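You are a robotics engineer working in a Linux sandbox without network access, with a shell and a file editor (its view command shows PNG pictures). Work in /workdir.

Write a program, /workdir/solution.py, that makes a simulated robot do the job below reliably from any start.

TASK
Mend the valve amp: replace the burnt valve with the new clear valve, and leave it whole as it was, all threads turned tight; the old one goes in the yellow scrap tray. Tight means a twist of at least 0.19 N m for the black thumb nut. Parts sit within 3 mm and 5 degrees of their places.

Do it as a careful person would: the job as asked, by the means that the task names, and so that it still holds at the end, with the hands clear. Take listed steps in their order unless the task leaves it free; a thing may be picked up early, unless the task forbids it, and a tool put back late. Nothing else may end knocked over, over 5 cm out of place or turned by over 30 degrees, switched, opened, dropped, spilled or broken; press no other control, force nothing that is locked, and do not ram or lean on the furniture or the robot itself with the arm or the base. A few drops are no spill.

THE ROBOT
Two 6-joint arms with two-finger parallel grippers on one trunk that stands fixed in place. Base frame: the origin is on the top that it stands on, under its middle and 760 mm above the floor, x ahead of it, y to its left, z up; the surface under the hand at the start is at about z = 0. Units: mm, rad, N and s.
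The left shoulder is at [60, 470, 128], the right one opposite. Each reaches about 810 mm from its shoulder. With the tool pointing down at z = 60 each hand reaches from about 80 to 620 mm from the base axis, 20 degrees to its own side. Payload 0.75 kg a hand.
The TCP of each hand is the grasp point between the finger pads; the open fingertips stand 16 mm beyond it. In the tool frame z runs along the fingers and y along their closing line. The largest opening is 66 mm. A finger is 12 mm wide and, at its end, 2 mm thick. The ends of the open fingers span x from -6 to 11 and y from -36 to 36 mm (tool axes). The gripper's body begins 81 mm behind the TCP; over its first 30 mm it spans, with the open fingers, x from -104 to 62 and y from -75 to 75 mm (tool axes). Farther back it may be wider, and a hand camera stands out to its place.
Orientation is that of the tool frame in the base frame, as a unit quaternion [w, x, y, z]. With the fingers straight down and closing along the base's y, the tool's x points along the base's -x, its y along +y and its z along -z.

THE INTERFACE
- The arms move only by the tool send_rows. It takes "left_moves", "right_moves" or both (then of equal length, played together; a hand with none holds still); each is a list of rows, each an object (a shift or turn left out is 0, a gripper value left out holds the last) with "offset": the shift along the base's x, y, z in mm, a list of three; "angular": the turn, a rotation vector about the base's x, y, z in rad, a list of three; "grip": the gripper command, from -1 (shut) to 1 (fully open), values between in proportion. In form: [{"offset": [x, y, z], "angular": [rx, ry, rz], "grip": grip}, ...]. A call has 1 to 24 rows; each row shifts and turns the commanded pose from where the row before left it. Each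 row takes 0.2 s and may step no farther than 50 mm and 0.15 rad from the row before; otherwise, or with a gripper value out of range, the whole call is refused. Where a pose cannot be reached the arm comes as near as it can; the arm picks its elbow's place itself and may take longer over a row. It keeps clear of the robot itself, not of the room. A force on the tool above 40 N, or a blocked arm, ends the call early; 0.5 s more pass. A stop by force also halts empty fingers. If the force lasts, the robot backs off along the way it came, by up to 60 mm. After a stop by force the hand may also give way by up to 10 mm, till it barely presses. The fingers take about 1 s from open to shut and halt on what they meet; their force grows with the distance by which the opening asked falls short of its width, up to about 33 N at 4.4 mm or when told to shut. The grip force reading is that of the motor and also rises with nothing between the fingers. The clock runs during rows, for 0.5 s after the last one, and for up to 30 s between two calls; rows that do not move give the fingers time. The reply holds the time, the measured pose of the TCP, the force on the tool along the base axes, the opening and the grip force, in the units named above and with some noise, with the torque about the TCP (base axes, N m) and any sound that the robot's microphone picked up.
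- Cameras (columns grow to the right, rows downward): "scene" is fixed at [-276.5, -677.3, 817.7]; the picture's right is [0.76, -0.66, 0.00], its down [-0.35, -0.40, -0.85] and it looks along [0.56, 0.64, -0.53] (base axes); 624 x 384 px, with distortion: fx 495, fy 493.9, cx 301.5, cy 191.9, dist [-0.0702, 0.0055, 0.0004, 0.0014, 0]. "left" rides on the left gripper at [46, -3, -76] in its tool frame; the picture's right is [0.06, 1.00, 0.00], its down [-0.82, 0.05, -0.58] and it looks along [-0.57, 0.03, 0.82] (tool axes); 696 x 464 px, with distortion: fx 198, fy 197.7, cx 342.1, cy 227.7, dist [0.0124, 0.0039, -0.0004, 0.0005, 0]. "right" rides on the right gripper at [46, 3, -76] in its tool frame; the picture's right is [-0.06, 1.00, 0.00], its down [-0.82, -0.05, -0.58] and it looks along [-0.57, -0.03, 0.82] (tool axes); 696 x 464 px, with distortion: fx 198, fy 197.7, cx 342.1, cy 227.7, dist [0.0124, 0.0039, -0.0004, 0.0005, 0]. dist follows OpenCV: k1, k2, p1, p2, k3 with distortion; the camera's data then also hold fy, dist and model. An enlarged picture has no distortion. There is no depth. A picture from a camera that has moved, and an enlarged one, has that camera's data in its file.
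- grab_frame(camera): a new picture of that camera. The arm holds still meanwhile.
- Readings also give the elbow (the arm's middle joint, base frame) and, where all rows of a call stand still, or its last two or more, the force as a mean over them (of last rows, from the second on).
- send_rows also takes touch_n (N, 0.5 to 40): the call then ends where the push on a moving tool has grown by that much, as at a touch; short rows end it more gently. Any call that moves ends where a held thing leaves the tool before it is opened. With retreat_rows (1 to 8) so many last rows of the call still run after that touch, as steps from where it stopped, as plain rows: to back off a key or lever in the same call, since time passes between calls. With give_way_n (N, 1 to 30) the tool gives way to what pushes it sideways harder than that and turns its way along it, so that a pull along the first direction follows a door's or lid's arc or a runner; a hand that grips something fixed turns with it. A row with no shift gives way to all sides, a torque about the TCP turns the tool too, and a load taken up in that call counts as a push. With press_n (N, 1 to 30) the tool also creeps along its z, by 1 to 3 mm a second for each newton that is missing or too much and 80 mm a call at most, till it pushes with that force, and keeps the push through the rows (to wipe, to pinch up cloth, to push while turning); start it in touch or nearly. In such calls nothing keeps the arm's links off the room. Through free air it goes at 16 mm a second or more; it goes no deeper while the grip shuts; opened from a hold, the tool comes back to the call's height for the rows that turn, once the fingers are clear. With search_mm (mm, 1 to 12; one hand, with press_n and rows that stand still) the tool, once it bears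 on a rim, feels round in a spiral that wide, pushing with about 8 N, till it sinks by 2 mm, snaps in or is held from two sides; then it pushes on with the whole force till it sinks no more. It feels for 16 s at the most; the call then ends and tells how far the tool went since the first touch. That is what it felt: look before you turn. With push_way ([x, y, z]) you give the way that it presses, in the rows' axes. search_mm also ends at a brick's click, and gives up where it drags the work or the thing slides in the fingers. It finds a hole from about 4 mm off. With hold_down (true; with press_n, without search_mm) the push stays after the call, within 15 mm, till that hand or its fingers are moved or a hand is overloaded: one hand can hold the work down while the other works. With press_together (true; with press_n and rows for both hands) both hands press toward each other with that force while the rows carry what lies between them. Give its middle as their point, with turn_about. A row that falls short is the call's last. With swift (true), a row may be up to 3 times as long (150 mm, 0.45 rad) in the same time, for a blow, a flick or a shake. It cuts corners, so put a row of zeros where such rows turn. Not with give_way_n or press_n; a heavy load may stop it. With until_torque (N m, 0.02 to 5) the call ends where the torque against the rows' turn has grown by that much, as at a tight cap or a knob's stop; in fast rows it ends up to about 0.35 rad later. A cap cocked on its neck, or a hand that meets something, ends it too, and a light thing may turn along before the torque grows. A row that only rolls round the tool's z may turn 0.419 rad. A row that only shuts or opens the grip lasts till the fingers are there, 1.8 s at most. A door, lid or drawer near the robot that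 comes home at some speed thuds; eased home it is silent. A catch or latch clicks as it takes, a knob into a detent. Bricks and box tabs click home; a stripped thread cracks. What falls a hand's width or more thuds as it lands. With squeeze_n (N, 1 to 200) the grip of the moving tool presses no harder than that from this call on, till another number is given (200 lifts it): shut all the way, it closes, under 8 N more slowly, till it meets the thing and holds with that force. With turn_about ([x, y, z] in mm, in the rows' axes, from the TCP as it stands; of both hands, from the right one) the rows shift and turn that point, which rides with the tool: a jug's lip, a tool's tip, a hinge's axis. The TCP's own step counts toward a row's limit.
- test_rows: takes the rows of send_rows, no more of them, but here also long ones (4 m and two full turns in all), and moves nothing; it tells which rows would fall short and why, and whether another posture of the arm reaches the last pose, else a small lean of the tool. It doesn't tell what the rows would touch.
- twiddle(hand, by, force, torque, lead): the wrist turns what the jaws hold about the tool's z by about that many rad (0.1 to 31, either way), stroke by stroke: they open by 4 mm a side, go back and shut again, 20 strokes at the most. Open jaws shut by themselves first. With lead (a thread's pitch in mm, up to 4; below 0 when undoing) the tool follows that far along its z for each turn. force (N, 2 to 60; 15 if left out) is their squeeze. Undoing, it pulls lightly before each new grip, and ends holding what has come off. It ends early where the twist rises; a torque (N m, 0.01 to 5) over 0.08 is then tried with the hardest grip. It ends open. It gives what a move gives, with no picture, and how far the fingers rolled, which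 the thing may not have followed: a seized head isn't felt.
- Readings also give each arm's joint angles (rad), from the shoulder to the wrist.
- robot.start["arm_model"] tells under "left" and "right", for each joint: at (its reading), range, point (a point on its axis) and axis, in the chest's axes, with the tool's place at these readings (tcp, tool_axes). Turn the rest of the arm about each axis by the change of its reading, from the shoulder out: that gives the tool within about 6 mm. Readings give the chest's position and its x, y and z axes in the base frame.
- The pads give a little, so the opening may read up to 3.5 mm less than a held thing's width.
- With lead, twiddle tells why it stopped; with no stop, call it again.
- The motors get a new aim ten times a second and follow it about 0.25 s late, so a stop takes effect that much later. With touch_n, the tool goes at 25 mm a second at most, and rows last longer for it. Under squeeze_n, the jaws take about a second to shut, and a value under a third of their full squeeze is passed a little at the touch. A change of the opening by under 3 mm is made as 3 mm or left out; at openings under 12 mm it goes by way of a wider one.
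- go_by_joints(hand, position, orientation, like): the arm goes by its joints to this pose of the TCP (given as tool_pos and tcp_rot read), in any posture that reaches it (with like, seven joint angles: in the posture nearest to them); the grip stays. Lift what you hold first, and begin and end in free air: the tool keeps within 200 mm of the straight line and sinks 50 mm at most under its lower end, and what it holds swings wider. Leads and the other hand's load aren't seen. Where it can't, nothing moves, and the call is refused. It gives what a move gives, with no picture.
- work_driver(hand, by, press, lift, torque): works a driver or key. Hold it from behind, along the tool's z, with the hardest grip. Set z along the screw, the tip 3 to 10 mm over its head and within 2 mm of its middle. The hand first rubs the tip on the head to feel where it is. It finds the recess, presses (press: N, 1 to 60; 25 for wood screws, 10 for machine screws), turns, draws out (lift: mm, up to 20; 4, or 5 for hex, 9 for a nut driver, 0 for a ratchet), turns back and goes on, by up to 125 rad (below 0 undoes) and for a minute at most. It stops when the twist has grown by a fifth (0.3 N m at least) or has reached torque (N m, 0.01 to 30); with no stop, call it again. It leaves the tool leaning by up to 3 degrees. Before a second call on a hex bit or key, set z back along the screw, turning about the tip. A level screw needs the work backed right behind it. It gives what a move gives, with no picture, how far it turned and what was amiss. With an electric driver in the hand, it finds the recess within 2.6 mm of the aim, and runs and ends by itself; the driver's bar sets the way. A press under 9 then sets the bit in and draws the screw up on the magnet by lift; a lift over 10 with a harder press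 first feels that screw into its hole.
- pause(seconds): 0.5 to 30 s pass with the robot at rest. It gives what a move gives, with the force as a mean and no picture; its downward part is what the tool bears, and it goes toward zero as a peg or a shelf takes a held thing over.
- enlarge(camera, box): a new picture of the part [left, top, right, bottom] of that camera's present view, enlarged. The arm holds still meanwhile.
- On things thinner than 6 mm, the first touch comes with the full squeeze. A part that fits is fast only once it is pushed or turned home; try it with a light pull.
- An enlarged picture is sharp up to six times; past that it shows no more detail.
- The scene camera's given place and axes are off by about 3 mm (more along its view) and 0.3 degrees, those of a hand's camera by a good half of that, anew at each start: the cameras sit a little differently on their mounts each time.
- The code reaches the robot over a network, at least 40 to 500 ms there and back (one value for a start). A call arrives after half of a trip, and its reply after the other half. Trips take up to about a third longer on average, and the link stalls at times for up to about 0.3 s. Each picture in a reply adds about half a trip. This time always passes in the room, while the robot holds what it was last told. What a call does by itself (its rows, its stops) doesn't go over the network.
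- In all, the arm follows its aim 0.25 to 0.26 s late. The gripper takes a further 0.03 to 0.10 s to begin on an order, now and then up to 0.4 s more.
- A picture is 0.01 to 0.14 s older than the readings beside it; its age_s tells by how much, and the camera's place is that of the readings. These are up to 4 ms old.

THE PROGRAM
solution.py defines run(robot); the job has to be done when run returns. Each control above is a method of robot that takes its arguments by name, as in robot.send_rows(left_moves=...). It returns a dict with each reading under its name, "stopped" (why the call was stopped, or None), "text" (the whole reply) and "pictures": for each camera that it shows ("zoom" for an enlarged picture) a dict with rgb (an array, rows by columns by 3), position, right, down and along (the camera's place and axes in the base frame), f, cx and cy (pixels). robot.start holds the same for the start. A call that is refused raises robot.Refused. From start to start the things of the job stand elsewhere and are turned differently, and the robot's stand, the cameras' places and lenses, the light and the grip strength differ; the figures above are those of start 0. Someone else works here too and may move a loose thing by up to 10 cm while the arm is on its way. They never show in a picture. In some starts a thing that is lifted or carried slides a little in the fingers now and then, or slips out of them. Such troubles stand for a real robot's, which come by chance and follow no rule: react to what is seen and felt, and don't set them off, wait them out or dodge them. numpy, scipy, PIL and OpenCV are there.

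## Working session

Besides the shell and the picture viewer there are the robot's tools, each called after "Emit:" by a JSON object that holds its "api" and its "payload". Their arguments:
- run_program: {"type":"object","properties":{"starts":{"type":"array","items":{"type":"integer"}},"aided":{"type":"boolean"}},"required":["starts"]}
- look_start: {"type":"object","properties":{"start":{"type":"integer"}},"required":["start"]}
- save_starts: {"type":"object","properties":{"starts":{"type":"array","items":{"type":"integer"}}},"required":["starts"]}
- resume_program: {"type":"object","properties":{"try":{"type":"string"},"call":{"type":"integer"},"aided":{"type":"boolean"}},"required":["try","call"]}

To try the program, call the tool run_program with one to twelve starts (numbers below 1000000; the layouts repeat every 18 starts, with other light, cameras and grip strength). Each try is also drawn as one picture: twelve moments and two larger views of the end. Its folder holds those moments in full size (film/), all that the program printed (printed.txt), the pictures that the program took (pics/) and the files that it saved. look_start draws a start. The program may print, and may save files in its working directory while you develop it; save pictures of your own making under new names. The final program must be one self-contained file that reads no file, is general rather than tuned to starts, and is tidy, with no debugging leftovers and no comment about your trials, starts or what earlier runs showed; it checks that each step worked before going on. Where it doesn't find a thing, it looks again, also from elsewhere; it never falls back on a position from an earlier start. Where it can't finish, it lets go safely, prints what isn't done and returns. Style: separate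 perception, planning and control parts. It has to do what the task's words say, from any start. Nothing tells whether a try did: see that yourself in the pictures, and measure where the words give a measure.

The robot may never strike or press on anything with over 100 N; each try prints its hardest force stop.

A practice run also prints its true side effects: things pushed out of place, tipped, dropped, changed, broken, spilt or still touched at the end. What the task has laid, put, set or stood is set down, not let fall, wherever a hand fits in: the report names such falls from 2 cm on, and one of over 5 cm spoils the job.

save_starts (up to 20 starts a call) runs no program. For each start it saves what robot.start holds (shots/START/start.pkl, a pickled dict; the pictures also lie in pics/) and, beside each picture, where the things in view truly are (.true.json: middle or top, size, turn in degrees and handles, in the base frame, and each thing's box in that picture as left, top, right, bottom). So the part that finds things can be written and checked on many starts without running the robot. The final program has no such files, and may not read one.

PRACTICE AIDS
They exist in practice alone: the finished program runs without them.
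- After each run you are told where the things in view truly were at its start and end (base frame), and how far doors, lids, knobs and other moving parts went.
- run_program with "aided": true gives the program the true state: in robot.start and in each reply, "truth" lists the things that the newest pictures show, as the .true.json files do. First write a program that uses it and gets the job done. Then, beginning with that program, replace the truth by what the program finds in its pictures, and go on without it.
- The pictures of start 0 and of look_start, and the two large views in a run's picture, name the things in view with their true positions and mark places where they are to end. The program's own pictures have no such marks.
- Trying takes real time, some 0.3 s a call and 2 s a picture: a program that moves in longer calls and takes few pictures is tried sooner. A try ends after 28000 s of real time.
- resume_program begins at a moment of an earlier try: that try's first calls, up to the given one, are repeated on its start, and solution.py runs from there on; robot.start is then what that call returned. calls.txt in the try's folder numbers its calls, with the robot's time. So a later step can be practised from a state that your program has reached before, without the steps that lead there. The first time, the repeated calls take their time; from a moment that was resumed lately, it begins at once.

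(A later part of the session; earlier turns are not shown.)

```bash
cd /workdir; cat src/p4_planning.py src/p5_control.py
```

```text
# ======================================================================================
# Planning
# ======================================================================================

FINGER_REACH = 15.7


class Hold:
    """How a kind of part is held: the TCP's height on it, its width there, the opening before, the squeeze.

    The part reaches from depth under its own origin to top over it.
    """

    def __init__(self, height, width, opening, squeeze, depth, top, yaws):
        self.height, self.width, self.opening, self.squeeze = height, width, opening, squeeze
        self.depth, self.yaws = depth, np.radians(yaws)
        self.hover = top + FINGER_REACH - height + 25


NUT_HOLD = Hold(19.0, 2 * NUT_RADIUS - 1, 40, 22, 0.0, NUT_HEIGHT, range(0, 360, 15))
GUARD_HOLD = Hold(5.0, 2 * GUARD_HALF[0], 66, 28, GUARD_DEPTH, 0.0, (-90, 90))
VALVE_HOLD = Hold(52.0, 2 * GLASS_RADIUS - 1, 46, 200, PIN_LENGTH, VALVE_HEIGHT, range(0, 360, 15))


def hand_distance(points, opening):
    """How far each point (tool frame) lies from the fingers, the gripper's body and the camera."""
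    x, y, z = points[:, 0], abs(points[:, 1]), points[:, 2]
    back = FINGER_REACH - z
    finger = np.max([-back, back - 97, opening / 2 - y, 0.9 * (y - opening / 2 - 3 - 0.45 * back),
                     abs(x - 2.5) - 8.5 - 0.25 * back], axis=0)
    body = np.max([z + 81, -104 - x, x - 62, y - 75], axis=0)
    camera = np.max([z + 60, abs(x - 50) - 25, y - 25], axis=0)
    return np.min([finger, body, camera], axis=0)


class Planner:
    """Chooses grasps, parking places and ways that the arm can reach and that keep the hand clear."""

    ROOM = 12.0

    def __init__(self, bench):
        self.bench, self.chain = bench, bench.chain

    def hold(self, body):
        return NUT_HOLD if body.solids is NUT else GUARD_HOLD if body.solids is GUARD else VALVE_HOLD

    def bearing(self, point):
        """The heading from the shoulder to a point."""
        x, y = point[:2] - self.chain.shoulder[:2]
        return np.arctan2(y, x)

    def wrist_turn(self, pose):
        return abs(wrap(yaw_of(pose) - self.bearing(pose[:3, 3])))

    def joints(self, pose):
        """The joint readings for a pose that the arm reaches with some height to spare, or None."""
        joints = self.bench.joints_for(pose, self.chain.zero)
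        if joints is None:
            return None
        joints[5] = wrap(joints[5])
        spare = self.bench.joints_for(raised(pose, 12), joints)
        return joints if self.chain.allows(joints) and self.chain.allows(spare) else None

    def within_reach(self, pose):
        """The pose, leaning outward as little as it takes for the arm to reach it."""
        axis = np.cross(heading_way(self.bearing(pose[:3, 3])), UP)
        for lean in np.radians(range(0, 51, 3)):
            leaning = moved(pose, np.r_[0, 0, 0, axis * lean])
            if self.joints(leaning) is not None:
                return leaning
        raise Trouble("a place is out of the arm's reach")

    def obstacles(self, *ignored):
        layout = self.bench.layout(self.bench.state)
        return np.vstack([apply(layout[body][0], solid.skin) for body in self.bench.parts
                          if body not in ignored and body.parent is not self.bench.hand
                          for solid in body.solids if solid.planes is not None])

    def fence(self):
        """Points a little beyond the board's far side, where other things may stand."""
        board = self.bench.pose(self.bench.board)
        side = np.sign(board[:2, 0] @ (board[:2, 3] - self.chain.shoulder[:2]))
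        return apply(board, [(side * (MAT_HALF[0] + 30), y, z) for y in range(-300, 301, 15) for z in (60, 110, 160)])

    def best_grip(self, body, places, obstacles):
        """The hand's pose on a part that suits all these places of it: reachable, roomy, with little wrist turn.

        Also gives the room that is left round the hand.
        """
        hold, points, rated = self.hold(body), np.vstack([obstacles, self.fence()]), []
        for yaw in hold.yaws:
            grip = pointing_down((0, 0, hold.height), yaw)
            poses = [place @ grip for place in places]
            room = min(self.ROOM, *(hand_distance(apply(inverse(pose), points), hold.opening).min() for pose in poses))
            rated.append((max(map(self.wrist_turn, poses)) - room, room, grip))
        for _, room, grip in sorted(rated, key=lambda rating: rating[0]):
            if all(self.joints(raised(place @ grip, 30)) is not None for place in places):
                return grip, room
        return None, -np.inf

    def grip(self, body, *goals):
        """The hand's pose on a part for taking it from where it lies to these poses."""
        grip, room = self.best_grip(body, [self.bench.pose(body), *goals], self.obstacles(body))
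        if room < -8:
            raise Trouble(f"the hand can't get at the {body.name}")
        return grip

    def carrying(self, body, support, seat):
        """The hand's pose that puts the held part at this pose on a support."""
        return self.bench.pose(support) @ seat @ self.bench.pose(self.bench.hand, body)

    def turned(self, body, seat, grip):
        """A seat for the held part, turned about its axis so that the hand stands as in this grip."""
        return seat @ upright((0, 0, 0), yaw_of(grip) - yaw_of(self.bench.pose(self.bench.hand, body)))

    def parking(self, body):
        """A free seat on the mat for the held part: the guard's next to the amp, others far from it."""
        bench, hold = self.bench, self.hold(body)
        board, amp = bench.pose(bench.board), bench.pose(bench.amp, bench.board)[:3, 3]
        shoulder, obstacles = apply(inverse(board), self.chain.shoulder), self.obstacles(body)
        others, skin = cKDTree(obstacles[:, :2]), np.vstack([solid.skin for solid in body.solids])
        rows = np.arange(30 - MAT_HALF[1], MAT_HALF[1] - 29.9, 5)
        if body is bench.guard:
            seats = [upright((0, y, hold.depth), np.pi / 2) for y in rows]
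            seats.sort(key=lambda seat: norm(seat[:3, 3] - amp))
        else:
            seats = [shift(x, y, hold.depth) for x in np.arange(-60, 61, 5) for y in rows[::-3]]
            seats.sort(key=lambda seat: 0.3 * norm(seat[:3, 3] - shoulder) - norm(seat[:3, 3] - amp))
        for seat in seats:
            if norm(seat[:2, 3] - shoulder[:2]) > 185 and others.query(apply(board @ seat, skin)[:, :2])[0].min() > 25:
                grip, room = self.best_grip(body, [board @ seat], obstacles)
                if room >= self.ROOM and self.wrist_turn(board @ seat @ grip) < 1.3:
                    return self.turned(body, seat, grip)
        raise Trouble(f"there is no free place for the {body.name}")

    def laying(self, valve):
        """The hand's poses that stand a held valve's foot in the tray and then let the valve swing down flat."""
        tray = self.bench.pose(self.bench.tray)
        length = norm(apply(self.bench.pose(valve, self.bench.hand), (0, 0, -PIN_LENGTH)))
        points, rated = self.obstacles(valve, self.bench.tray), []
        for lean in np.radians([20, 30, 40, 50]):
            for turn in np.radians(range(-60, 61, 15)):
                yaw = self.bearing(tray[:3, 3]) + turn
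                foot = tray[:3, 3] + 30 * heading_way(yaw) + TRAY_FLOOR * UP
                poses = [pointing_down(foot + length * (np.cos(t) * UP - np.sin(t) * heading_way(yaw))
                                       + 2 * np.sin(t) * UP, yaw, lean) for t in np.linspace(lean, 72 * DEG, 12)]
                room = min(hand_distance(apply(inverse(pose), points), VALVE_HOLD.opening).min() for pose in poses)
                rated.append((abs(turn) + 3 * lean - min(room, self.ROOM) / 2, poses))
        for _, poses in sorted(rated, key=lambda rating: rating[0]):
            if all(self.joints(pose) is not None for pose in (raised(poses[0], 50), poses[-1])):
                return poses
        raise Trouble("the tray is out of the arm's reach")

    def transit_height(self):
        held = [self.hold(body) for body in self.bench.parts if body.parent is self.bench.hand]
        hanging = max([FINGER_REACH] + [hold.height + hold.depth for hold in held])
        return MAT_HEIGHT + STUD_HEIGHT + 25 + hanging

    def over(self, pose):
        return raised(pose, max(self.transit_height() - pose[2, 3], 0))

    def way(self, *corners):
        """Poses along straight lines through the corners; those between may lean to stay within reach."""
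        poses = []
        for start, end in zip(corners, corners[1:]):
            step = gap(start, end)
            count = int(np.ceil(max(norm(step[:3]) / 32, norm(step[3:]) / 0.12, 0.01)))
            poses += [self.within_reach(moved(start, step * k / count)) for k in range(1, count + 1)]
        return poses

    def view(self, point, height, yaw=None):
        """A pose at this height from which the camera has the point in full view, above the fingers."""
        yaw = self.bearing(point) if yaw is None else yaw
        for back in (0.05, 0.2, 0.35, 0.5):
            pose = pointing_down((*(point - back * (height - point[2]) * heading_way(yaw))[:2], height), yaw)
            if self.joints(pose) is not None:
                return pose
        return self.within_reach(pose)


# ======================================================================================
# Control
# ======================================================================================

class Friction:
    """Learns how far each joint comes to rest off its order: its sag, plus its play in the way that it last went."""

    PLAY = np.array([4.5, 11.0, 9.0, 2.5, 2.5, 3.0]) * 1e-3
    SCATTER = np.array([2.0, 3.0, 3.0, 1.5, 1.5, 1.5]) * 1e-3
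    CHANGE = np.array([0.005, 0.04, 0.03, 0.005, 0.02, 0.005])

    def __init__(self):
        self.state = np.column_stack([np.zeros(6), self.PLAY])
        self.cov = np.array([np.diag([0.015, 0.3 * play]) ** 2 for play in self.PLAY])

    def lag(self, way):
        return self.state[:, 0] + way * self.state[:, 1]

    def learn(self, lag, way, distance):
        for joint, (state, cov) in enumerate(zip(self.state, self.cov)):
            cov += np.diag([7e-4 + self.CHANGE[joint] * distance, self.PLAY[joint] * (0.02 + 0.2 * distance)]) ** 2
            if way[joint]:
                row = np.array([1, way[joint]])
                gain = cov @ row / (row @ cov @ row + self.SCATTER[joint] ** 2)
                state += gain * (lag[joint] - row @ state)
                cov -= np.outer(gain, row @ cov)


class Arm:
    """Moves one hand to true poses, by way of the bench's estimate of the reading errors.

    The big joints stick and slip, so the last millimetres are made sideways by the wrist alone,
    and up and down by the shoulder alone.
    """

    SHOULDER, WRIST = [1], [3, 4, 5]
    STIFFNESS = np.array([120, 250, 260, np.inf, np.inf, np.inf])
    WRIST_RANGE = 2.85
    CAMERA_SHIFT = shift(-2.8)

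    def __init__(self, robot, side):
        self.robot, self.side, self.chain = robot, side, Chain(robot.start, side)
        self.command = self.read_pose(robot.start)
        mount = inverse(self.command) @ Picture(robot.start["pictures"][side]).pose
        self.bench = Bench(self.chain, self.CAMERA_SHIFT @ mount)
        self.friction, self.trim = Friction(), np.zeros(6)
        self.take(robot.start)

    def read_pose(self, reply):
        return quaternion_frame(reply[self.side + "_tcp_rot"], reply[self.side + "_tool_pos"])

    def take(self, reply):
        rough = np.array(reply[self.side + "_joint angles"])[self.chain.live]
        joints = self.chain.solve(self.read_pose(reply), rough)
        self.reply, self.opening = reply, reply[self.side + "_opening"]
        self.bench.follow(rough if joints is None else joints, self.opening)

    @property
    def joints(self):
        return self.bench.joints

    @property
    def pose(self):
        return self.bench.pose(self.bench.hand)

    @property
    def twist(self):
        """The torque against a roll that tightens, friction included."""
        return -self.command[:3, 2] @ self.reply[self.side + "_torque"]

    @property
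    def push(self):
        return self.reply[self.side + "_wrist_force"][2]

    def heard(self, sound):
        return sound in str(self.reply.get("heard", ""))

    def sync(self):
        """Orders the present pose outright, so that the order is known exactly. Needs free air."""
        self.command = self.chain.forward(self.joints)[0]
        self.take(self.robot.go_by_joints(hand=self.side, position=self.command[:3, 3].tolist(),
                                          orientation=quaternion_of(self.command).tolist(),
                                          like=list(self.reply[self.side + "_joint angles"])))

    def lag(self):
        orders = self.chain.solve(self.command, self.joints)
        return None if orders is None else orders - self.joints

    def rows_to(self, orders, least=1):
        rows, last = [], self.command
        for joints in orders:
            pose = self.chain.forward(joints)[0]
            step, last = gap(last, pose), pose
            count = int(np.ceil(max(norm(step[:3]) / 48, norm(step[3:]) / 0.145, least)))
            rows += [{"offset": (step[:3] / count).tolist(), "angular": (step[3:] / count).tolist()}] * count
        return rows

    def send(self, rows, **options):
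        """Plays the rows; True if they ran to their end."""
        for first in range(0, len(rows), 24):
            batch = rows[first:first + 24]
            self.take(self.robot.send_rows(**{self.side + "_moves": batch}, **options))
            if self.reply["stopped"]:
                self.command = self.read_pose(self.reply)
                return False
            for row in batch:
                self.command = moved(self.command, np.r_[row.get("offset", (0, 0, 0)), row.get("angular", (0, 0, 0))])
        return True

    def drive(self, path, free=True):
        """Goes through these joint readings. In free air, the miss at the end teaches the joints' friction."""
        before, anchor, way, orders = self.joints, self.joints, np.zeros(6), []
        for joints in path:
            if not self.chain.allows(joints):
                raise Trouble("a pose is out of the arm's reach")
            going = abs(joints - anchor) > 8e-4
            way, anchor = np.where(going, np.sign(joints - anchor), way), np.where(going, joints, anchor)
            orders.append(joints + self.friction.lag(way))
        self.trim = np.zeros(6)
        if not self.send(self.rows_to(orders, 2 / len(orders))):
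            return False
        if free and self.lag() is not None:
            self.friction.learn(self.lag(), way, norm((self.joints - before)[:3]))
        return True

    def follow(self, poses, free=True):
        path = [self.joints]
        for pose in poses:
            path.append(self.bench.joints_for(pose, path[-1]))
            if path[-1] is None:
                raise Trouble("a pose is out of the arm's reach")
        return self.drive(path[1:], free)

    def glide(self, goal, step, free=True):
        """Goes straight to the goal, by this many mm a row."""
        start = self.pose
        way = gap(start, goal)
        count = int(np.ceil(max(norm(way[:3]) / step, norm(way[3:]) / 0.1, 1)))
        return self.follow([moved(start, way * k / count) for k in range(1, count + 1)], free)

    def fine_steps(self, goal, tip):
        """The turns of shoulder and of wrist that bring a tool point to its place, and how far each moves it."""
        pose, twists = self.chain.forward(self.joints)
        twists[:3] += np.cross(twists[3:].T, apply(pose, tip)).T
        task, used = twists[[0, 1, 2, 5]] * np.c_[[1, 1, 1, 60]], self.SHOULDER + self.WRIST
        joints = self.bench.joints_for(goal, self.joints)
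        if joints is None:
            raise Trouble("a pose is out of the arm's reach")
        step = np.zeros(6)
        step[used] = np.linalg.solve(task[:, used], task @ (joints - self.joints))
        shoulder = step * np.isin(range(6), self.SHOULDER)
        return shoulder, norm(task @ shoulder), step - shoulder, norm(task @ (step - shoulder))

    def settle(self, goal, tolerance, tip=(0, 0, 0), above=0.0):
        """Brings a tool point to its place at the goal, or so far above it that the shoulder alone takes it there."""
        shoulder, _, _, _ = self.fine_steps(goal, tip)
        lift = self.fine_steps(raised(goal, above), tip)[0] - shoulder
        for _ in range(3):
            shoulder, _, wrist, _ = self.fine_steps(goal, tip)
            rest = self.bench.joints_for(goal, self.joints) - self.joints - shoulder - wrist
            if norm(rest[[0, 2]]) < 0.009:
                break
            self.drive([self.joints + shoulder + wrist + rest + lift])
        for _ in range(5):
            shoulder, _, wrist, beside = self.fine_steps(goal, tip)
            high = abs(self.pose[2, 3] - goal[2, 3] - above) > 1 + above / 5
            if beside < tolerance and not high:
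                break
            self.drive([self.joints + wrist + high * (shoulder + lift)])

    def sink(self, depth):
        """Lowers the hand slowly by the shoulder alone."""
        shoulder = self.fine_steps(raised(self.pose, -depth), (0, 0, 0))[0]
        return self.drive([self.joints + shoulder * share for share in np.linspace(0, 1, 2 + int(depth / 1.5))[1:]], False)

    def bear(self, line, force):
        """Pushes down with this force (pulls up with a negative one) while keeping to the line of a pose."""
        joints = self.bench.joints_for(raised(line, self.pose[2, 3] - line[2, 3]), self.joints)
        if joints is None:
            raise Trouble("a pose is out of the arm's reach")
        self.trim = (self.trim + 0.8 * (joints - self.joints)) if force else np.zeros(6)
        give = self.chain.torques(joints, -force * UP) / self.STIFFNESS
        return self.send(self.rows_to([joints + self.friction.lag(0) + self.trim + give], 2))

    def relax(self):
        """Takes all push off the hand where it is."""
        return self.bear(self.pose, 0)

    def roll(self, angle, rise=0.0, step=0.41, opening=None, **options):
        """Rolls about the tool's axis, positive to tighten; an opening given is set first."""
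        count = int(np.ceil(abs(angle) / step))
        rows = [{"offset": [0, 0, rise / count], "angular": (self.command[:3, 2] * angle / count).tolist()}] * count
        return self.send(([] if opening is None else [self.grip_row(opening)]) + rows, **options)

    def roll_to(self, wrist, **options):
        return abs(self.joints[5] - wrist) < 0.02 or self.roll(self.joints[5] - wrist, **options)

    @staticmethod
    def grip_row(opening):
        return {"grip": float(np.clip(opening / 33 - 1, -1, 1))}

    def grip(self, opening, **options):
        return self.send([self.grip_row(opening)], **options)

    def picture(self):
        self.whole = Picture(self.robot.grab_frame(camera=self.side)["pictures"][self.side])
        return self.whole

    def close_up(self, point, zoom=3.0):
        """An enlarged picture round a point of the view, of which a whole picture has just been taken."""
        half = self.whole.size / zoom / 2
        pixel = self.whole.project(apply(inverse(self.bench.pose(self.bench.camera)), point))
        centre = np.clip(pixel, half, self.whole.size - half)
        box = [int(v) for v in (*(centre - half), *(centre + half))]
        picture = Picture(self.robot.enlarge(camera=self.side, box=box)["pictures"]["zoom"])
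        picture.lens = frame(self.whole.pose[:3, :3].T @ picture.pose[:3, :3])
        return picture
```

```bash
cd /workdir; cat src/p6_job.py; cat dev/dbg.py
```

```text
class Worker:
    """The skills of the arm that does the job: looking, carrying, picking, placing and inserting."""

    NUDGES = [(0, 0), (0, 0)] + [(r * np.cos(a), r * np.sin(a)) for r in (1.2, 2.4) for a in np.arange(4) * np.pi / 2 + r]

    def __init__(self, robot, side):
        self.arm = Arm(robot, side)
        self.bench = self.arm.bench
        self.planner = Planner(self.bench)

    @property
    def held(self):
        return next((body for body in self.bench.parts if body.parent is self.bench.hand), None)

    def look(self, closely_at=None):
        """Updates the bench from a new picture, and from an enlarged one of the given part."""
        self.check_hold()
        fit = self.bench.update(self.arm.picture())
        if closely_at:
            middle = apply(self.bench.pose(closely_at), closely_at.solids[0].points.mean(0))
            fit = self.bench.update(self.arm.close_up(middle))
        return fit

    def check_hold(self):
        body = self.held
        if body and self.arm.opening < self.planner.hold(body).width - 8:
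            body.located = False
            raise Dropped(f"the {body.name} has left the fingers")

    def go(self, *corners):
        poses = self.planner.way(self.arm.pose, *corners)
        if poses and not self.arm.follow(poses):
            raise Trouble("the arm met something on its way")
        self.check_hold()

    def travel(self, goal):
        """Goes up, across and down to the goal."""
        arm, planner = self.arm, self.planner
        end = planner.over(goal)
        wrist = planner.joints(planner.within_reach(end))[5]
        if abs(wrist - arm.joints[5]) > 1:
            self.go(planner.over(arm.pose))
            arm.roll_to(wrist, step=0.2 if self.held is self.bench.guard else 0.41)
        self.go(planner.over(arm.pose), end, goal)

    def reach(self, body, *goals):
        """Brings the open fingers round a part that is to go to these poses."""
        arm, hold = self.arm, self.planner.hold(body)
        grip = self.planner.grip(body, *goals)
        self.travel(raised(self.bench.pose(body) @ grip, hold.hover))
        arm.grip(hold.opening)
        self.bench.loosen(body, spread(0.3, 0))
        if not self.look(None if body is self.bench.guard else body).shows(body):
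            raise Trouble(f"the {body.name} is not where it was")
        arm.glide(raised(self.bench.pose(body) @ grip, hold.hover - 17), 8)
        arm.glide(self.bench.pose(body) @ grip, 6)
        self.look()
        arm.settle(self.bench.pose(body) @ grip, 0.7)

    def clasp(self, body, squeeze):
        self.arm.grip(0, squeeze_n=squeeze)
        if abs(self.arm.opening - self.planner.hold(body).width) > 4.5:
            raise Trouble(f"the fingers did not shut on the {body.name}")

    def pick(self, body, *goals):
        self.reach(body, *goals)
        self.clasp(body, self.planner.hold(body).squeeze)
        self.bench.hand_over(body, self.bench.hand, spread(0.8, 0.5, 1.0, 1.0 * (body is self.bench.guard)))

    def lift(self, height=20):
        """Draws the held part straight up out of its place, and sees that it came along."""
        self.arm.glide(raised(self.arm.pose, height), 3, free=False)
        self.arm.glide(raised(self.arm.pose, 20), 10)
        if not self.look().shows(self.held, 0.4):
            raise Trouble(f"the {self.held.name} did not come along")

    def release(self, support, seat, doubt):
        """Lets go of the held part, which now has this pose on a support, and looks at it from above."""
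        arm, body = self.arm, self.held
        hold = self.planner.hold(body)
        arm.relax()
        arm.grip(hold.opening)
        self.bench.put(body, support, seat, doubt)
        arm.glide(raised(arm.pose, hold.hover), 8)
        if not self.look(None if body is self.bench.guard else body).shows(body):
            raise Trouble(f"the {body.name} is not where it was let go")

    def park(self):
        """Sets the held part down on a free place of the mat."""
        arm, bench, body = self.arm, self.bench, self.held
        seat = self.planner.parking(body)
        self.travel(self.planner.carrying(body, bench.board, raised(seat, 35)))
        self.look()
        arm.glide(self.planner.carrying(body, bench.board, raised(seat, 6)), 8)
        arm.glide(self.planner.carrying(body, bench.board, raised(seat, -2)), 2, free=False)
        rest = bench.pose(body, bench.board)
        if rest[2, 3] > seat[2, 3] + 5:
            raise Trouble(f"the {body.name} did not get down to the mat")
        self.release(bench.board, upright((*rest[:2, 3], seat[2, 3]), yaw_of(rest)),
                     spread(1.5, 0.1, 0.1, 1.0 * (body is bench.guard)))

    def offset(self, body, seat):
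        """How far a part lies beside and over its seat on the amp, and by how much it is turned from it."""
        pose = inverse(seat) @ self.bench.pose(body, self.bench.amp)
        return norm(pose[:2, 3]), pose[2, 3], norm(rotvec(pose[:3, :3]))

    def insert(self, seat, depth):
        """Slides the held part down to a seat on the amp, which it enters this far above it."""
        arm, bench, body = self.arm, self.bench, self.held
        closely = None if body is bench.guard else body
        tip = (0, 0, self.planner.hold(body).height + self.planner.hold(body).depth)

        def aim(height, nudge=(0, 0)):
            return self.planner.carrying(body, bench.amp, shift(*nudge, height) @ seat)

        self.travel(aim(depth + 25))
        self.look(closely)
        for nudge in self.NUDGES:
            arm.glide(aim(depth + 6, nudge), 6)
            self.look(closely)
            arm.settle(aim(depth, nudge), 0.35, tip, above=4)
            arm.sink(self.offset(body, seat)[1] - depth + 5)
            if depth > 5 and self.offset(body, seat)[1] < depth - 2:
                arm.glide(aim(-2), 1.5, free=False)
            self.look()
            _, height, turn = self.offset(body, seat)
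            if height < depth / 2 and turn < 3 * DEG:
                return
            arm.glide(raised(arm.pose, depth + 12 - height), 3, free=False)
        raise Trouble(f"the {body.name} does not go into its place")


# ======================================================================================
# The job
# ======================================================================================

class Job(Worker):
    """The steps of the repair. Each one checks its own result."""

    THREAD_TURN = 2 * np.pi * THREAD_LENGTH / THREAD_PITCH
    TIGHT = 0.19

    def __init__(self, robot):
        pictures = [Picture(robot.start["pictures"][camera]) for camera in ("scene", "left", "right")]
        sightings = (find_mat(picture, picture.pose) for picture in pictures)
        self.mat = next((mat for mat in sightings if mat is not None), None)
        super().__init__(robot, "left" if self.mat is None or self.mat[1, 3] > 0 else "right")
        self.burnt = None

    def steps(self):
        return [("find the amp", self.survey),
                ("take off the first thumb nut", lambda: self.remove_nut(0)),
                ("take off the second thumb nut", lambda: self.remove_nut(1)),
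                ("take off the guard", self.remove_guard),
                ("tell which valve is burnt", self.inspect),
                ("pull the burnt valve", self.pull_valve),
                ("lay the burnt valve in the scrap tray", self.scrap),
                ("plug in the new valve", self.fit_valve),
                ("put the guard back", self.fit_guard),
                ("screw the first thumb nut tight", lambda: self.fit_nut(0)),
                ("screw the second thumb nut tight", lambda: self.fit_nut(1)),
                ("take the hand away", self.withdraw)]

    def survey(self):
        arm, bench, planner = self.arm, self.bench, self.planner
        arm.sync()
        arm.grip(66)
        centre = self.mat[:3, 3]
        bearing = planner.bearing(centre)
        self.travel(planner.view(centre, 330, bearing + wrap(yaw_of(self.mat) - bearing, np.pi)))
        picture = arm.picture()
        if not bench.discover(picture):
            raise Trouble("the amp is not to be seen")
        if not bench.find_tray(picture):
            raise Trouble("the tray is not to be seen")

    def regrip(self, nut, wrist, squeeze):
        """Opens, rolls the wrist to this angle, and shuts on the nut again, in line with its stud."""
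        arm, bench = self.arm, self.bench
        arm.grip(NUT_HOLD.opening)
        arm.roll_to(wrist)
        self.look()
        line = bench.pose(nut) @ pointing_down((0, 0, NUT_HOLD.height), yaw_of(bench.pose(bench.hand, nut)))
        arm.settle(line, 0.9)
        arm.relax()
        self.clasp(nut, squeeze)
        return line

    def turn_nut(self, index, angle, step=0.41, **options):
        """Turns the gripped nut, positive to tighten, and follows it along the thread. Gives the angle turned."""
        arm, nut = self.arm, self.bench.nuts[index]
        pitch, before = THREAD_PITCH / (2 * np.pi), arm.joints[5]
        arm.roll(angle, -angle * pitch, step, **options)
        turned = before - arm.joints[5]
        height = np.clip(self.bench.pose(nut, self.bench.amp)[2, 3] - turned * pitch - GUARD_HEIGHT, 0, THREAD_LENGTH)
        self.bench.put(nut, self.bench.amp, shift(*STUDS[index], GUARD_HEIGHT + height), spread(0.1, 0.3))
        return turned

    def remove_nut(self, index):
        arm, bench, nut = self.arm, self.bench, self.bench.nuts[index]
        self.reach(nut)
        turned = 0.0
        while turned < 2 * self.THREAD_TURN:
            self.regrip(nut, -arm.WRIST_RANGE, NUT_HOLD.squeeze if turned else 200)
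            if not turned:
                turned -= self.turn_nut(index, -0.5, 0.05)
            turned -= self.turn_nut(index, arm.joints[5] - arm.WRIST_RANGE)
            if turned > self.THREAD_TURN:
                start = arm.pose
                arm.glide(raised(start, 6), 2, free=False)
                if arm.pose[2, 3] > start[2, 3] + 3:
                    bench.put(nut, bench.hand, inverse(start) @ bench.pose(nut), spread(0.8, 0.8, 1.0))
                    self.lift(10)
                    return self.park()
                arm.bear(start, 0)
        raise Trouble("a thumb nut does not come off")

    def remove_guard(self):
        self.pick(self.bench.guard)
        self.lift()
        self.park()

    def inspect(self):
        arm, bench = self.arm, self.bench
        centre = apply(bench.pose(bench.amp), (*GUARD_AT, SOCKET_HEIGHT + VALVE_HEIGHT))
        bearing = self.planner.bearing(centre)
        self.travel(self.planner.view(centre, centre[2] + 70, bearing + wrap(yaw_of(bench.pose(bench.amp)) - bearing, np.pi)))
        self.look()
        gloss = [bench.gloss(arm.close_up(apply(bench.pose(valve), (0, 0, 45)), 4), valve) for valve in bench.valves]
        self.burnt = int(np.argmin(gloss))
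        bench.valves[self.burnt].name = "burnt valve"

    def pull_valve(self):
        arm, valve = self.arm, self.bench.valves[self.burnt]
        self.pick(valve)
        line = arm.pose
        for force in range(8, 65, 4):
            arm.bear(line, -force)
            self.check_hold()
            if arm.pose[2, 3] > line[2, 3] + CONTACT_LENGTH + 2:
                self.bench.loosen(valve, spread(3, 3, 5))
                arm.glide(raised(line, max(arm.pose[2, 3] - line[2, 3], PIN_LENGTH) + 4), 3, free=False)
                return self.lift(5)
        raise Trouble("the burnt valve does not come out")

    def scrap(self):
        arm, bench, valve = self.arm, self.bench, self.held
        self.travel(raised(self.planner.laying(valve)[0], 60))
        if not self.look().shows(bench.tray):
            raise Trouble("the tray is not where it was")
        poses = self.planner.laying(valve)
        arm.glide(raised(poses[0], 8), 10)
        arm.grip(0, squeeze_n=8)
        self.check_hold()
        arm.follow([raised(poses[0], 4), raised(poses[0], 1)] + [raised(pose, -2) for pose in poses], free=False)
        arm.grip(VALVE_HOLD.opening)
        valve.located = False
        self.go(arm.pose @ shift(z=-50), raised(poses[0], 70))
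        picture = arm.picture()
        bench.update(picture)
        self.filling = bench.filling(picture)

    def fit_valve(self):
        arm, bench, valve = self.arm, self.bench, self.bench.spare
        seat = shift(*SOCKETS[self.burnt], SOCKET_HEIGHT)
        self.pick(valve, bench.pose(bench.amp) @ seat)
        self.lift(15)
        self.insert(raised(seat, CONTACT_LENGTH), PIN_LENGTH - CONTACT_LENGTH)
        line = self.planner.carrying(valve, bench.amp, seat)
        for force in range(12, 65, 4):
            if not arm.bear(line, force) or arm.push > 33:
                break
            if arm.heard("snap"):
                arm.bear(line, force - 4)
                break
        bench.loosen(valve, spread(0, 2))
        arm.bear(line, 0)
        self.look()
        self.release(bench.amp, bench.pose(valve, bench.amp), spread(0.5, 1.0, 1.0))
        beside, height, turn = self.offset(valve, seat)
        if beside > 2 or height > 2 or turn > 4 * DEG:
            raise Trouble("the new valve is not home")

    def fit_guard(self):
        bench, guard = self.bench, self.bench.guard
        seat = shift(*GUARD_AT, GUARD_HEIGHT)
        self.pick(guard, bench.pose(bench.amp) @ seat)
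        self.lift(5)
        self.insert(seat, STUD_HEIGHT - GUARD_HEIGHT + GUARD_PLATE)
        self.release(bench.amp, bench.pose(guard, bench.amp), spread(1.0, 1.0, 0.5, 0.5))
        beside, height, turn = self.offset(guard, seat)
        if beside > 2.5 or height > 2 or turn > 2 * DEG:
            raise Trouble("the guard does not lie on its posts")
        bench.put(guard, bench.amp, seat, spread(0.7, 0.05, 0.05, 0.4))

    def fit_nut(self, index):
        arm, bench, nut = self.arm, self.bench, self.bench.nuts[index]
        seat = shift(*STUDS[index], GUARD_HEIGHT + THREAD_LENGTH)
        self.pick(nut)
        self.lift(5)
        grip, _ = self.planner.best_grip(nut, [bench.pose(bench.amp) @ seat], self.planner.obstacles(nut))
        self.insert(self.planner.turned(nut, seat, grip), STUD_HEIGHT - seat[2, 3])
        arm.relax()
        bench.put(nut, bench.amp, seat, spread(0.3, 0.3))
        turned = 0.0
        while turned < 2 * self.THREAD_TURN:
            line = self.regrip(nut, arm.WRIST_RANGE, 8)
            if not turned:
                arm.bear(line, 5)
            quick = np.clip(self.THREAD_TURN - 3 - turned, 0, arm.joints[5] + arm.WRIST_RANGE)
            if quick > 0.1:
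                turned += self.turn_nut(index, quick, until_torque=0.12)
            if not arm.reply["stopped"] and arm.joints[5] + arm.WRIST_RANGE > 0.2:
                turned += self.turn_nut(index, arm.joints[5] + arm.WRIST_RANGE, 0.12, until_torque=0.1)
            if arm.reply["stopped"]:
                break
            arm.relax()
        self.regrip(nut, 1.0, 200)
        for _ in range(40):
            self.turn_nut(index, 0.02)
            if arm.twist > 0.38:
                break
        arm.relax()
        arm.grip(NUT_HOLD.opening)
        arm.glide(raised(arm.pose, NUT_HOLD.hover), 8)
        self.bench.loosen(nut, spread(0, 1))
        self.look(nut)

    def withdraw(self):
        self.go(raised(self.arm.pose, 100))


def run(robot):
    job = Job(robot)
    steps = job.steps()
    for number, (_, step) in enumerate(steps):
        try:
            step()
        except Trouble as trouble:
            print(f"Stopped: {trouble}. Not done: " + "; ".join(name for name, _ in steps[number:]) + ".")
            return
    print("The amp is mended.")


# ---------------------------------------------------------------- development only
import pickle, base64, zlib, time, io, traceback
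from PIL import Image
np.set_printoptions(precision=2,suppress=True,linewidth=170)
class Log:
    f=None; n=0; truth=None; job=None; save=True
def log(*a):
    if Log.f is None: Log.f=open('log.txt','w')
    print(*a,file=Log.f,flush=True)
def six(T): return np.r_[T[:3,3],np.degrees(rotvec(T[:3,:3]))]
def tsix(T): return np.r_[T[:3,3],np.degrees(rotvec(T[:3,:3]@pointing_down((0,0,0),yaw_of(T))[:3,:3].T))[:2],np.degrees(yaw_of(T))]
def dsix(d): return np.r_[d[:3],np.degrees(d[3:])]
def fm(v,p=1): return '['+' '.join(('%.*f'%(p,x)) for x in v)+']'
class Spy:
    def __init__(s,robot,first=0): s.r=robot; s.start=robot.start; s.Refused=robot.Refused; Log.n=first; Log.truth=robot.start.get('truth')
    def __getattr__(s,name):
        f=getattr(s.r,name)
        def call(**k):
            r=f(**k); Log.n+=1
            if r.get('truth'): Log.truth=r['truth']
            if name not in('grab_frame','enlarge'):
                side='right' if 'right_moves' in k or k.get('hand')=='right' else 'left'
                rows=k.get(side+'_moves'); a=name
                if rows:
                    a='%dr %s %.2f'%(len(rows),fm(np.sum([w.get('offset',[0,0,0]) for w in rows],0)),np.sum([w.get('angular',[0,0,0]) for w in rows],0)[2])
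                    if 'grip' in rows[0]: a+=' g%.0f'%((rows[0]['grip']+1)*33)
                    a+=''.join(' %s=%s'%(x,y) for x,y in k.items() if not x.endswith('_moves'))
                log('#%d'%Log.n,a,'t',r.get('t'),'p',fm(r[side+'_tool_pos']),'J6 %.3f'%r[side+'_joint angles'][6],'F',fm(r[side+'_wrist_force']),'T',fm(r[side+'_torque'],2),'op',r.get(side+'_opening'),r.get(side+'_grip_force'),
                    ('STOP '+r['stopped'][:110]) if r['stopped'] else '',{x:y for x,y in r.items() if x not in KNOWN and not x.startswith(('left_','right_','left joints','right joints','stopped'))} or '')
            return r
        return call
KNOWN={'stopped','text','t','chest position','chest axes','pictures','truth','taken'}
def draw(fit,fn=None,k=1):
    im=np.clip(fit.picture.rgb,0,255).astype(np.uint8)
    if k!=1: im=cv2.resize(im,None,fx=k,fy=k,interpolation=cv2.INTER_CUBIC)
    lay=fit.world.layout(fit.state)
    for e in fit.edges:
        err,_,noise=fit.misfit(e,lay); uv=e.pixels+err[:,None]*e.normals
        for a,g in zip(uv,e.found&(abs(err)<2*noise)):
            x,y=np.round((a+.5)*k-.5).astype(int); im[max(y,0):y+2,max(x,0):x+2]=(0,255,0) if g else (255,0,255)
    if fn: Image.fromarray(im).save(fn)
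    return im
G=globals()
class Pk(pickle.Pickler):
    def persistent_id(s,o):
        if isinstance(o,Spy): return '@robot'
        if isinstance(o,type) and G.get(o.__name__) is o and o.__module__==Body.__module__: return o.__name__
        for n in('BOARD','AMP','GUARD','NUT','VALVE','TRAY'):
            if o is G[n]: return n
def dumps(o):
    b=io.BytesIO(); Pk(b).dump(o); return b.getvalue()
def loads(data,robot=None):
    class U(pickle.Unpickler):
        def persistent_load(s,n): return robot if n=='@robot' else G[n]
    return U(io.BytesIO(data)).load()
def save_look(world,pic,tag=''):
    if not Log.save: return
    name='L%03d%s'%(Log.n,tag)
    Image.fromarray(pic.rgb.astype(np.uint8)).save(name+'.png',compress_level=1)
    open(name+'.pkl','wb').write(dumps(dict(world=world,truth=Log.truth,pic={k:v for k,v in pic.__dict__.items() if k!='rgb'})))
def load_look(name):
    d=loads(open(name+'.pkl','rb').read()); p=Picture.__new__(Picture); p.__dict__.update(d['pic']); p.rgb=np.array(Image.open(name+'.png').convert('RGB'),np.float32); p.truth=d['truth']
    return d['world'],p
def checkpoint(job,step):
    a=job.arm; r,w=a.reply,getattr(a,'whole',None); a.reply={k:v for k,v in r.items() if k!='pictures'}; a.whole=None
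    open('ck%03d.pkl'%Log.n,'wb').write(dumps(dict(job=job,n=Log.n,step=step))); a.reply,a.whole=r,w
def short(b,w): return {'thumb nut':'nut%d'%(b is w.nuts[1]),'fitted valve':'v%d'%(b is w.valves[1]),'burnt valve':'burnt','new valve':'new'}.get(b.name,b.name)
def truth(*names):
    for t in (Log.truth or []):
        if any(n in t['name'] for n in names): log('   T',t['name'],t.get('centre',t.get('top')),t.get('yaw'),t.get('tilt'))
def instrument():
    def after(cls,name,report,before=None):
        f=getattr(cls,name)
        def g(s,*a,**k):
            m=before(s,*a) if before else None
            r=f(s,*a,**k); report(s,m,r,*a); return r
        setattr(cls,name,g)
    def pre(w,pic,*a):
        save_look(w,pic); return w.pose(w.hand,w.amp)
    def post(w,h0,fit,pic):
        held=[b for b in w.parts if b.parent is w.hand]
        log('#%d look'%Log.n,' '.join('%s:%d/%.2f'%(short(b,w),*fit.agreement(b)) for b in w.parts if fit.agreement(b)[0]>7),'| hand',fm(tsix(w.pose(w.hand,w.amp))),'corr',fm(dsix(gap(h0,w.pose(w.hand,w.amp)))),
            *(('| held',fm(six(w.pose(held[0],w.amp))),'grip',fm(tsix(w.pose(w.hand,held[0])))) if held else ()))
        if held:
            p=w.pose(held[0])[:3,3]; c=[t for t in (Log.truth or []) if held[0].name.split()[-1] in t['name'] and 'centre' in t and 'amp' not in t['name']]
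            if c: t=min(c,key=lambda t: norm(np.array(t['centre'][:2])-p[:2])); log('   T',t['name'],t['centre'],t['yaw'],t['tilt'])
    after(Bench,'update',post,pre)
    after(Bench,'discover',lambda w,m,r,p: log('   discover',r,fm(six(w.pose(w.board))),fm(six(w.pose(w.amp,w.board))),fm(np.degrees(w.state[:6]))),lambda w,p: save_look(w,p,'d'))
    after(Bench,'find_tray',lambda w,m,r,p: log('   tray',r,fm(six(w.pose(w.tray,w.board)))))
    after(Bench,'gloss',lambda w,m,r,p,v: log('   gloss',short(v,w),r),lambda w,p,v: save_look(w,p,'g'))
    after(Bench,'filling',lambda w,m,r,p: log('   filling',r))
    after(Arm,'settle',lambda a,m,r,goal,tol,tip=(0,0,0),*k: log('   settled',fm(dsix(gap(a.pose,goal))),'beside %.2f'%a.fine_steps(goal,tip)[3],'sag',fm(a.friction.state[:,0]*1e3,0),'play',fm(a.friction.state[:,1]*1e3,0)))
    after(Arm,'send',lambda a,m,r,*k: log('      lag',fm(a.lag()*1e3,0)))
    after(Arm,'bear',lambda a,m,r,line,force: log('   bear',force,fm(dsix(gap(a.pose,line)))))
    after(Worker,'offset',lambda w,m,r,b,seat: log('   offset',short(b,w.bench),'%.1f %.1f %.1f'%(r[0],r[1],r[2]/DEG)))
    for n in('travel','reach','lift','release','park','insert','regrip'):
        for cls in(Worker,Job):
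            if n in cls.__dict__: after(cls,n,lambda *a: None,lambda *a,n=n: log('-',n))
    after(Job,'turn_nut',lambda j,m,r,*a: log('   turned %.3f twist %.2f'%(r,j.arm.twist)))
    steps=Job.steps
    def numbered(job):
        Log.job=job
        def wrap_step(i,name,f):
            def g():
                log('== STEP',i,name,'call',Log.n); checkpoint(job,i)
                if i>STOP_AFTER: raise SystemError('stop')
                try: f()
                except Trouble as e: log('!! TROUBLE',type(e).__name__,e); raise
            return g
        return [(n,wrap_step(i,n,f)) for i,(n,f) in enumerate(steps(job))][Log.first:]
    Job.steps=numbered
Log.first=0; STOP_AFTER=99; CK=None; EXPERIMENT=None
plain_run=run
def run(robot):
    instrument(); t0=time.process_time()
    if CK:
        spy=Spy(robot); d=loads(CK,spy); Log.n=d['n']; Log.first=d['step']; job=d['job']
        if 'left_tool_pos' in robot.start: job.arm.reply=robot.start
        Job.__new__=lambda cls,r: job; Job.__init__=lambda s,r: None
    else: spy=Spy(robot)
    try:
        if EXPERIMENT: EXPERIMENT(job if CK else Job(spy))
        else: plain_run(spy)
    except SystemError: pass
    except Exception: log(traceback.format_exc()); print(traceback.format_exc()[-600:])
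    log('cpu',time.process_time()-t0)
```

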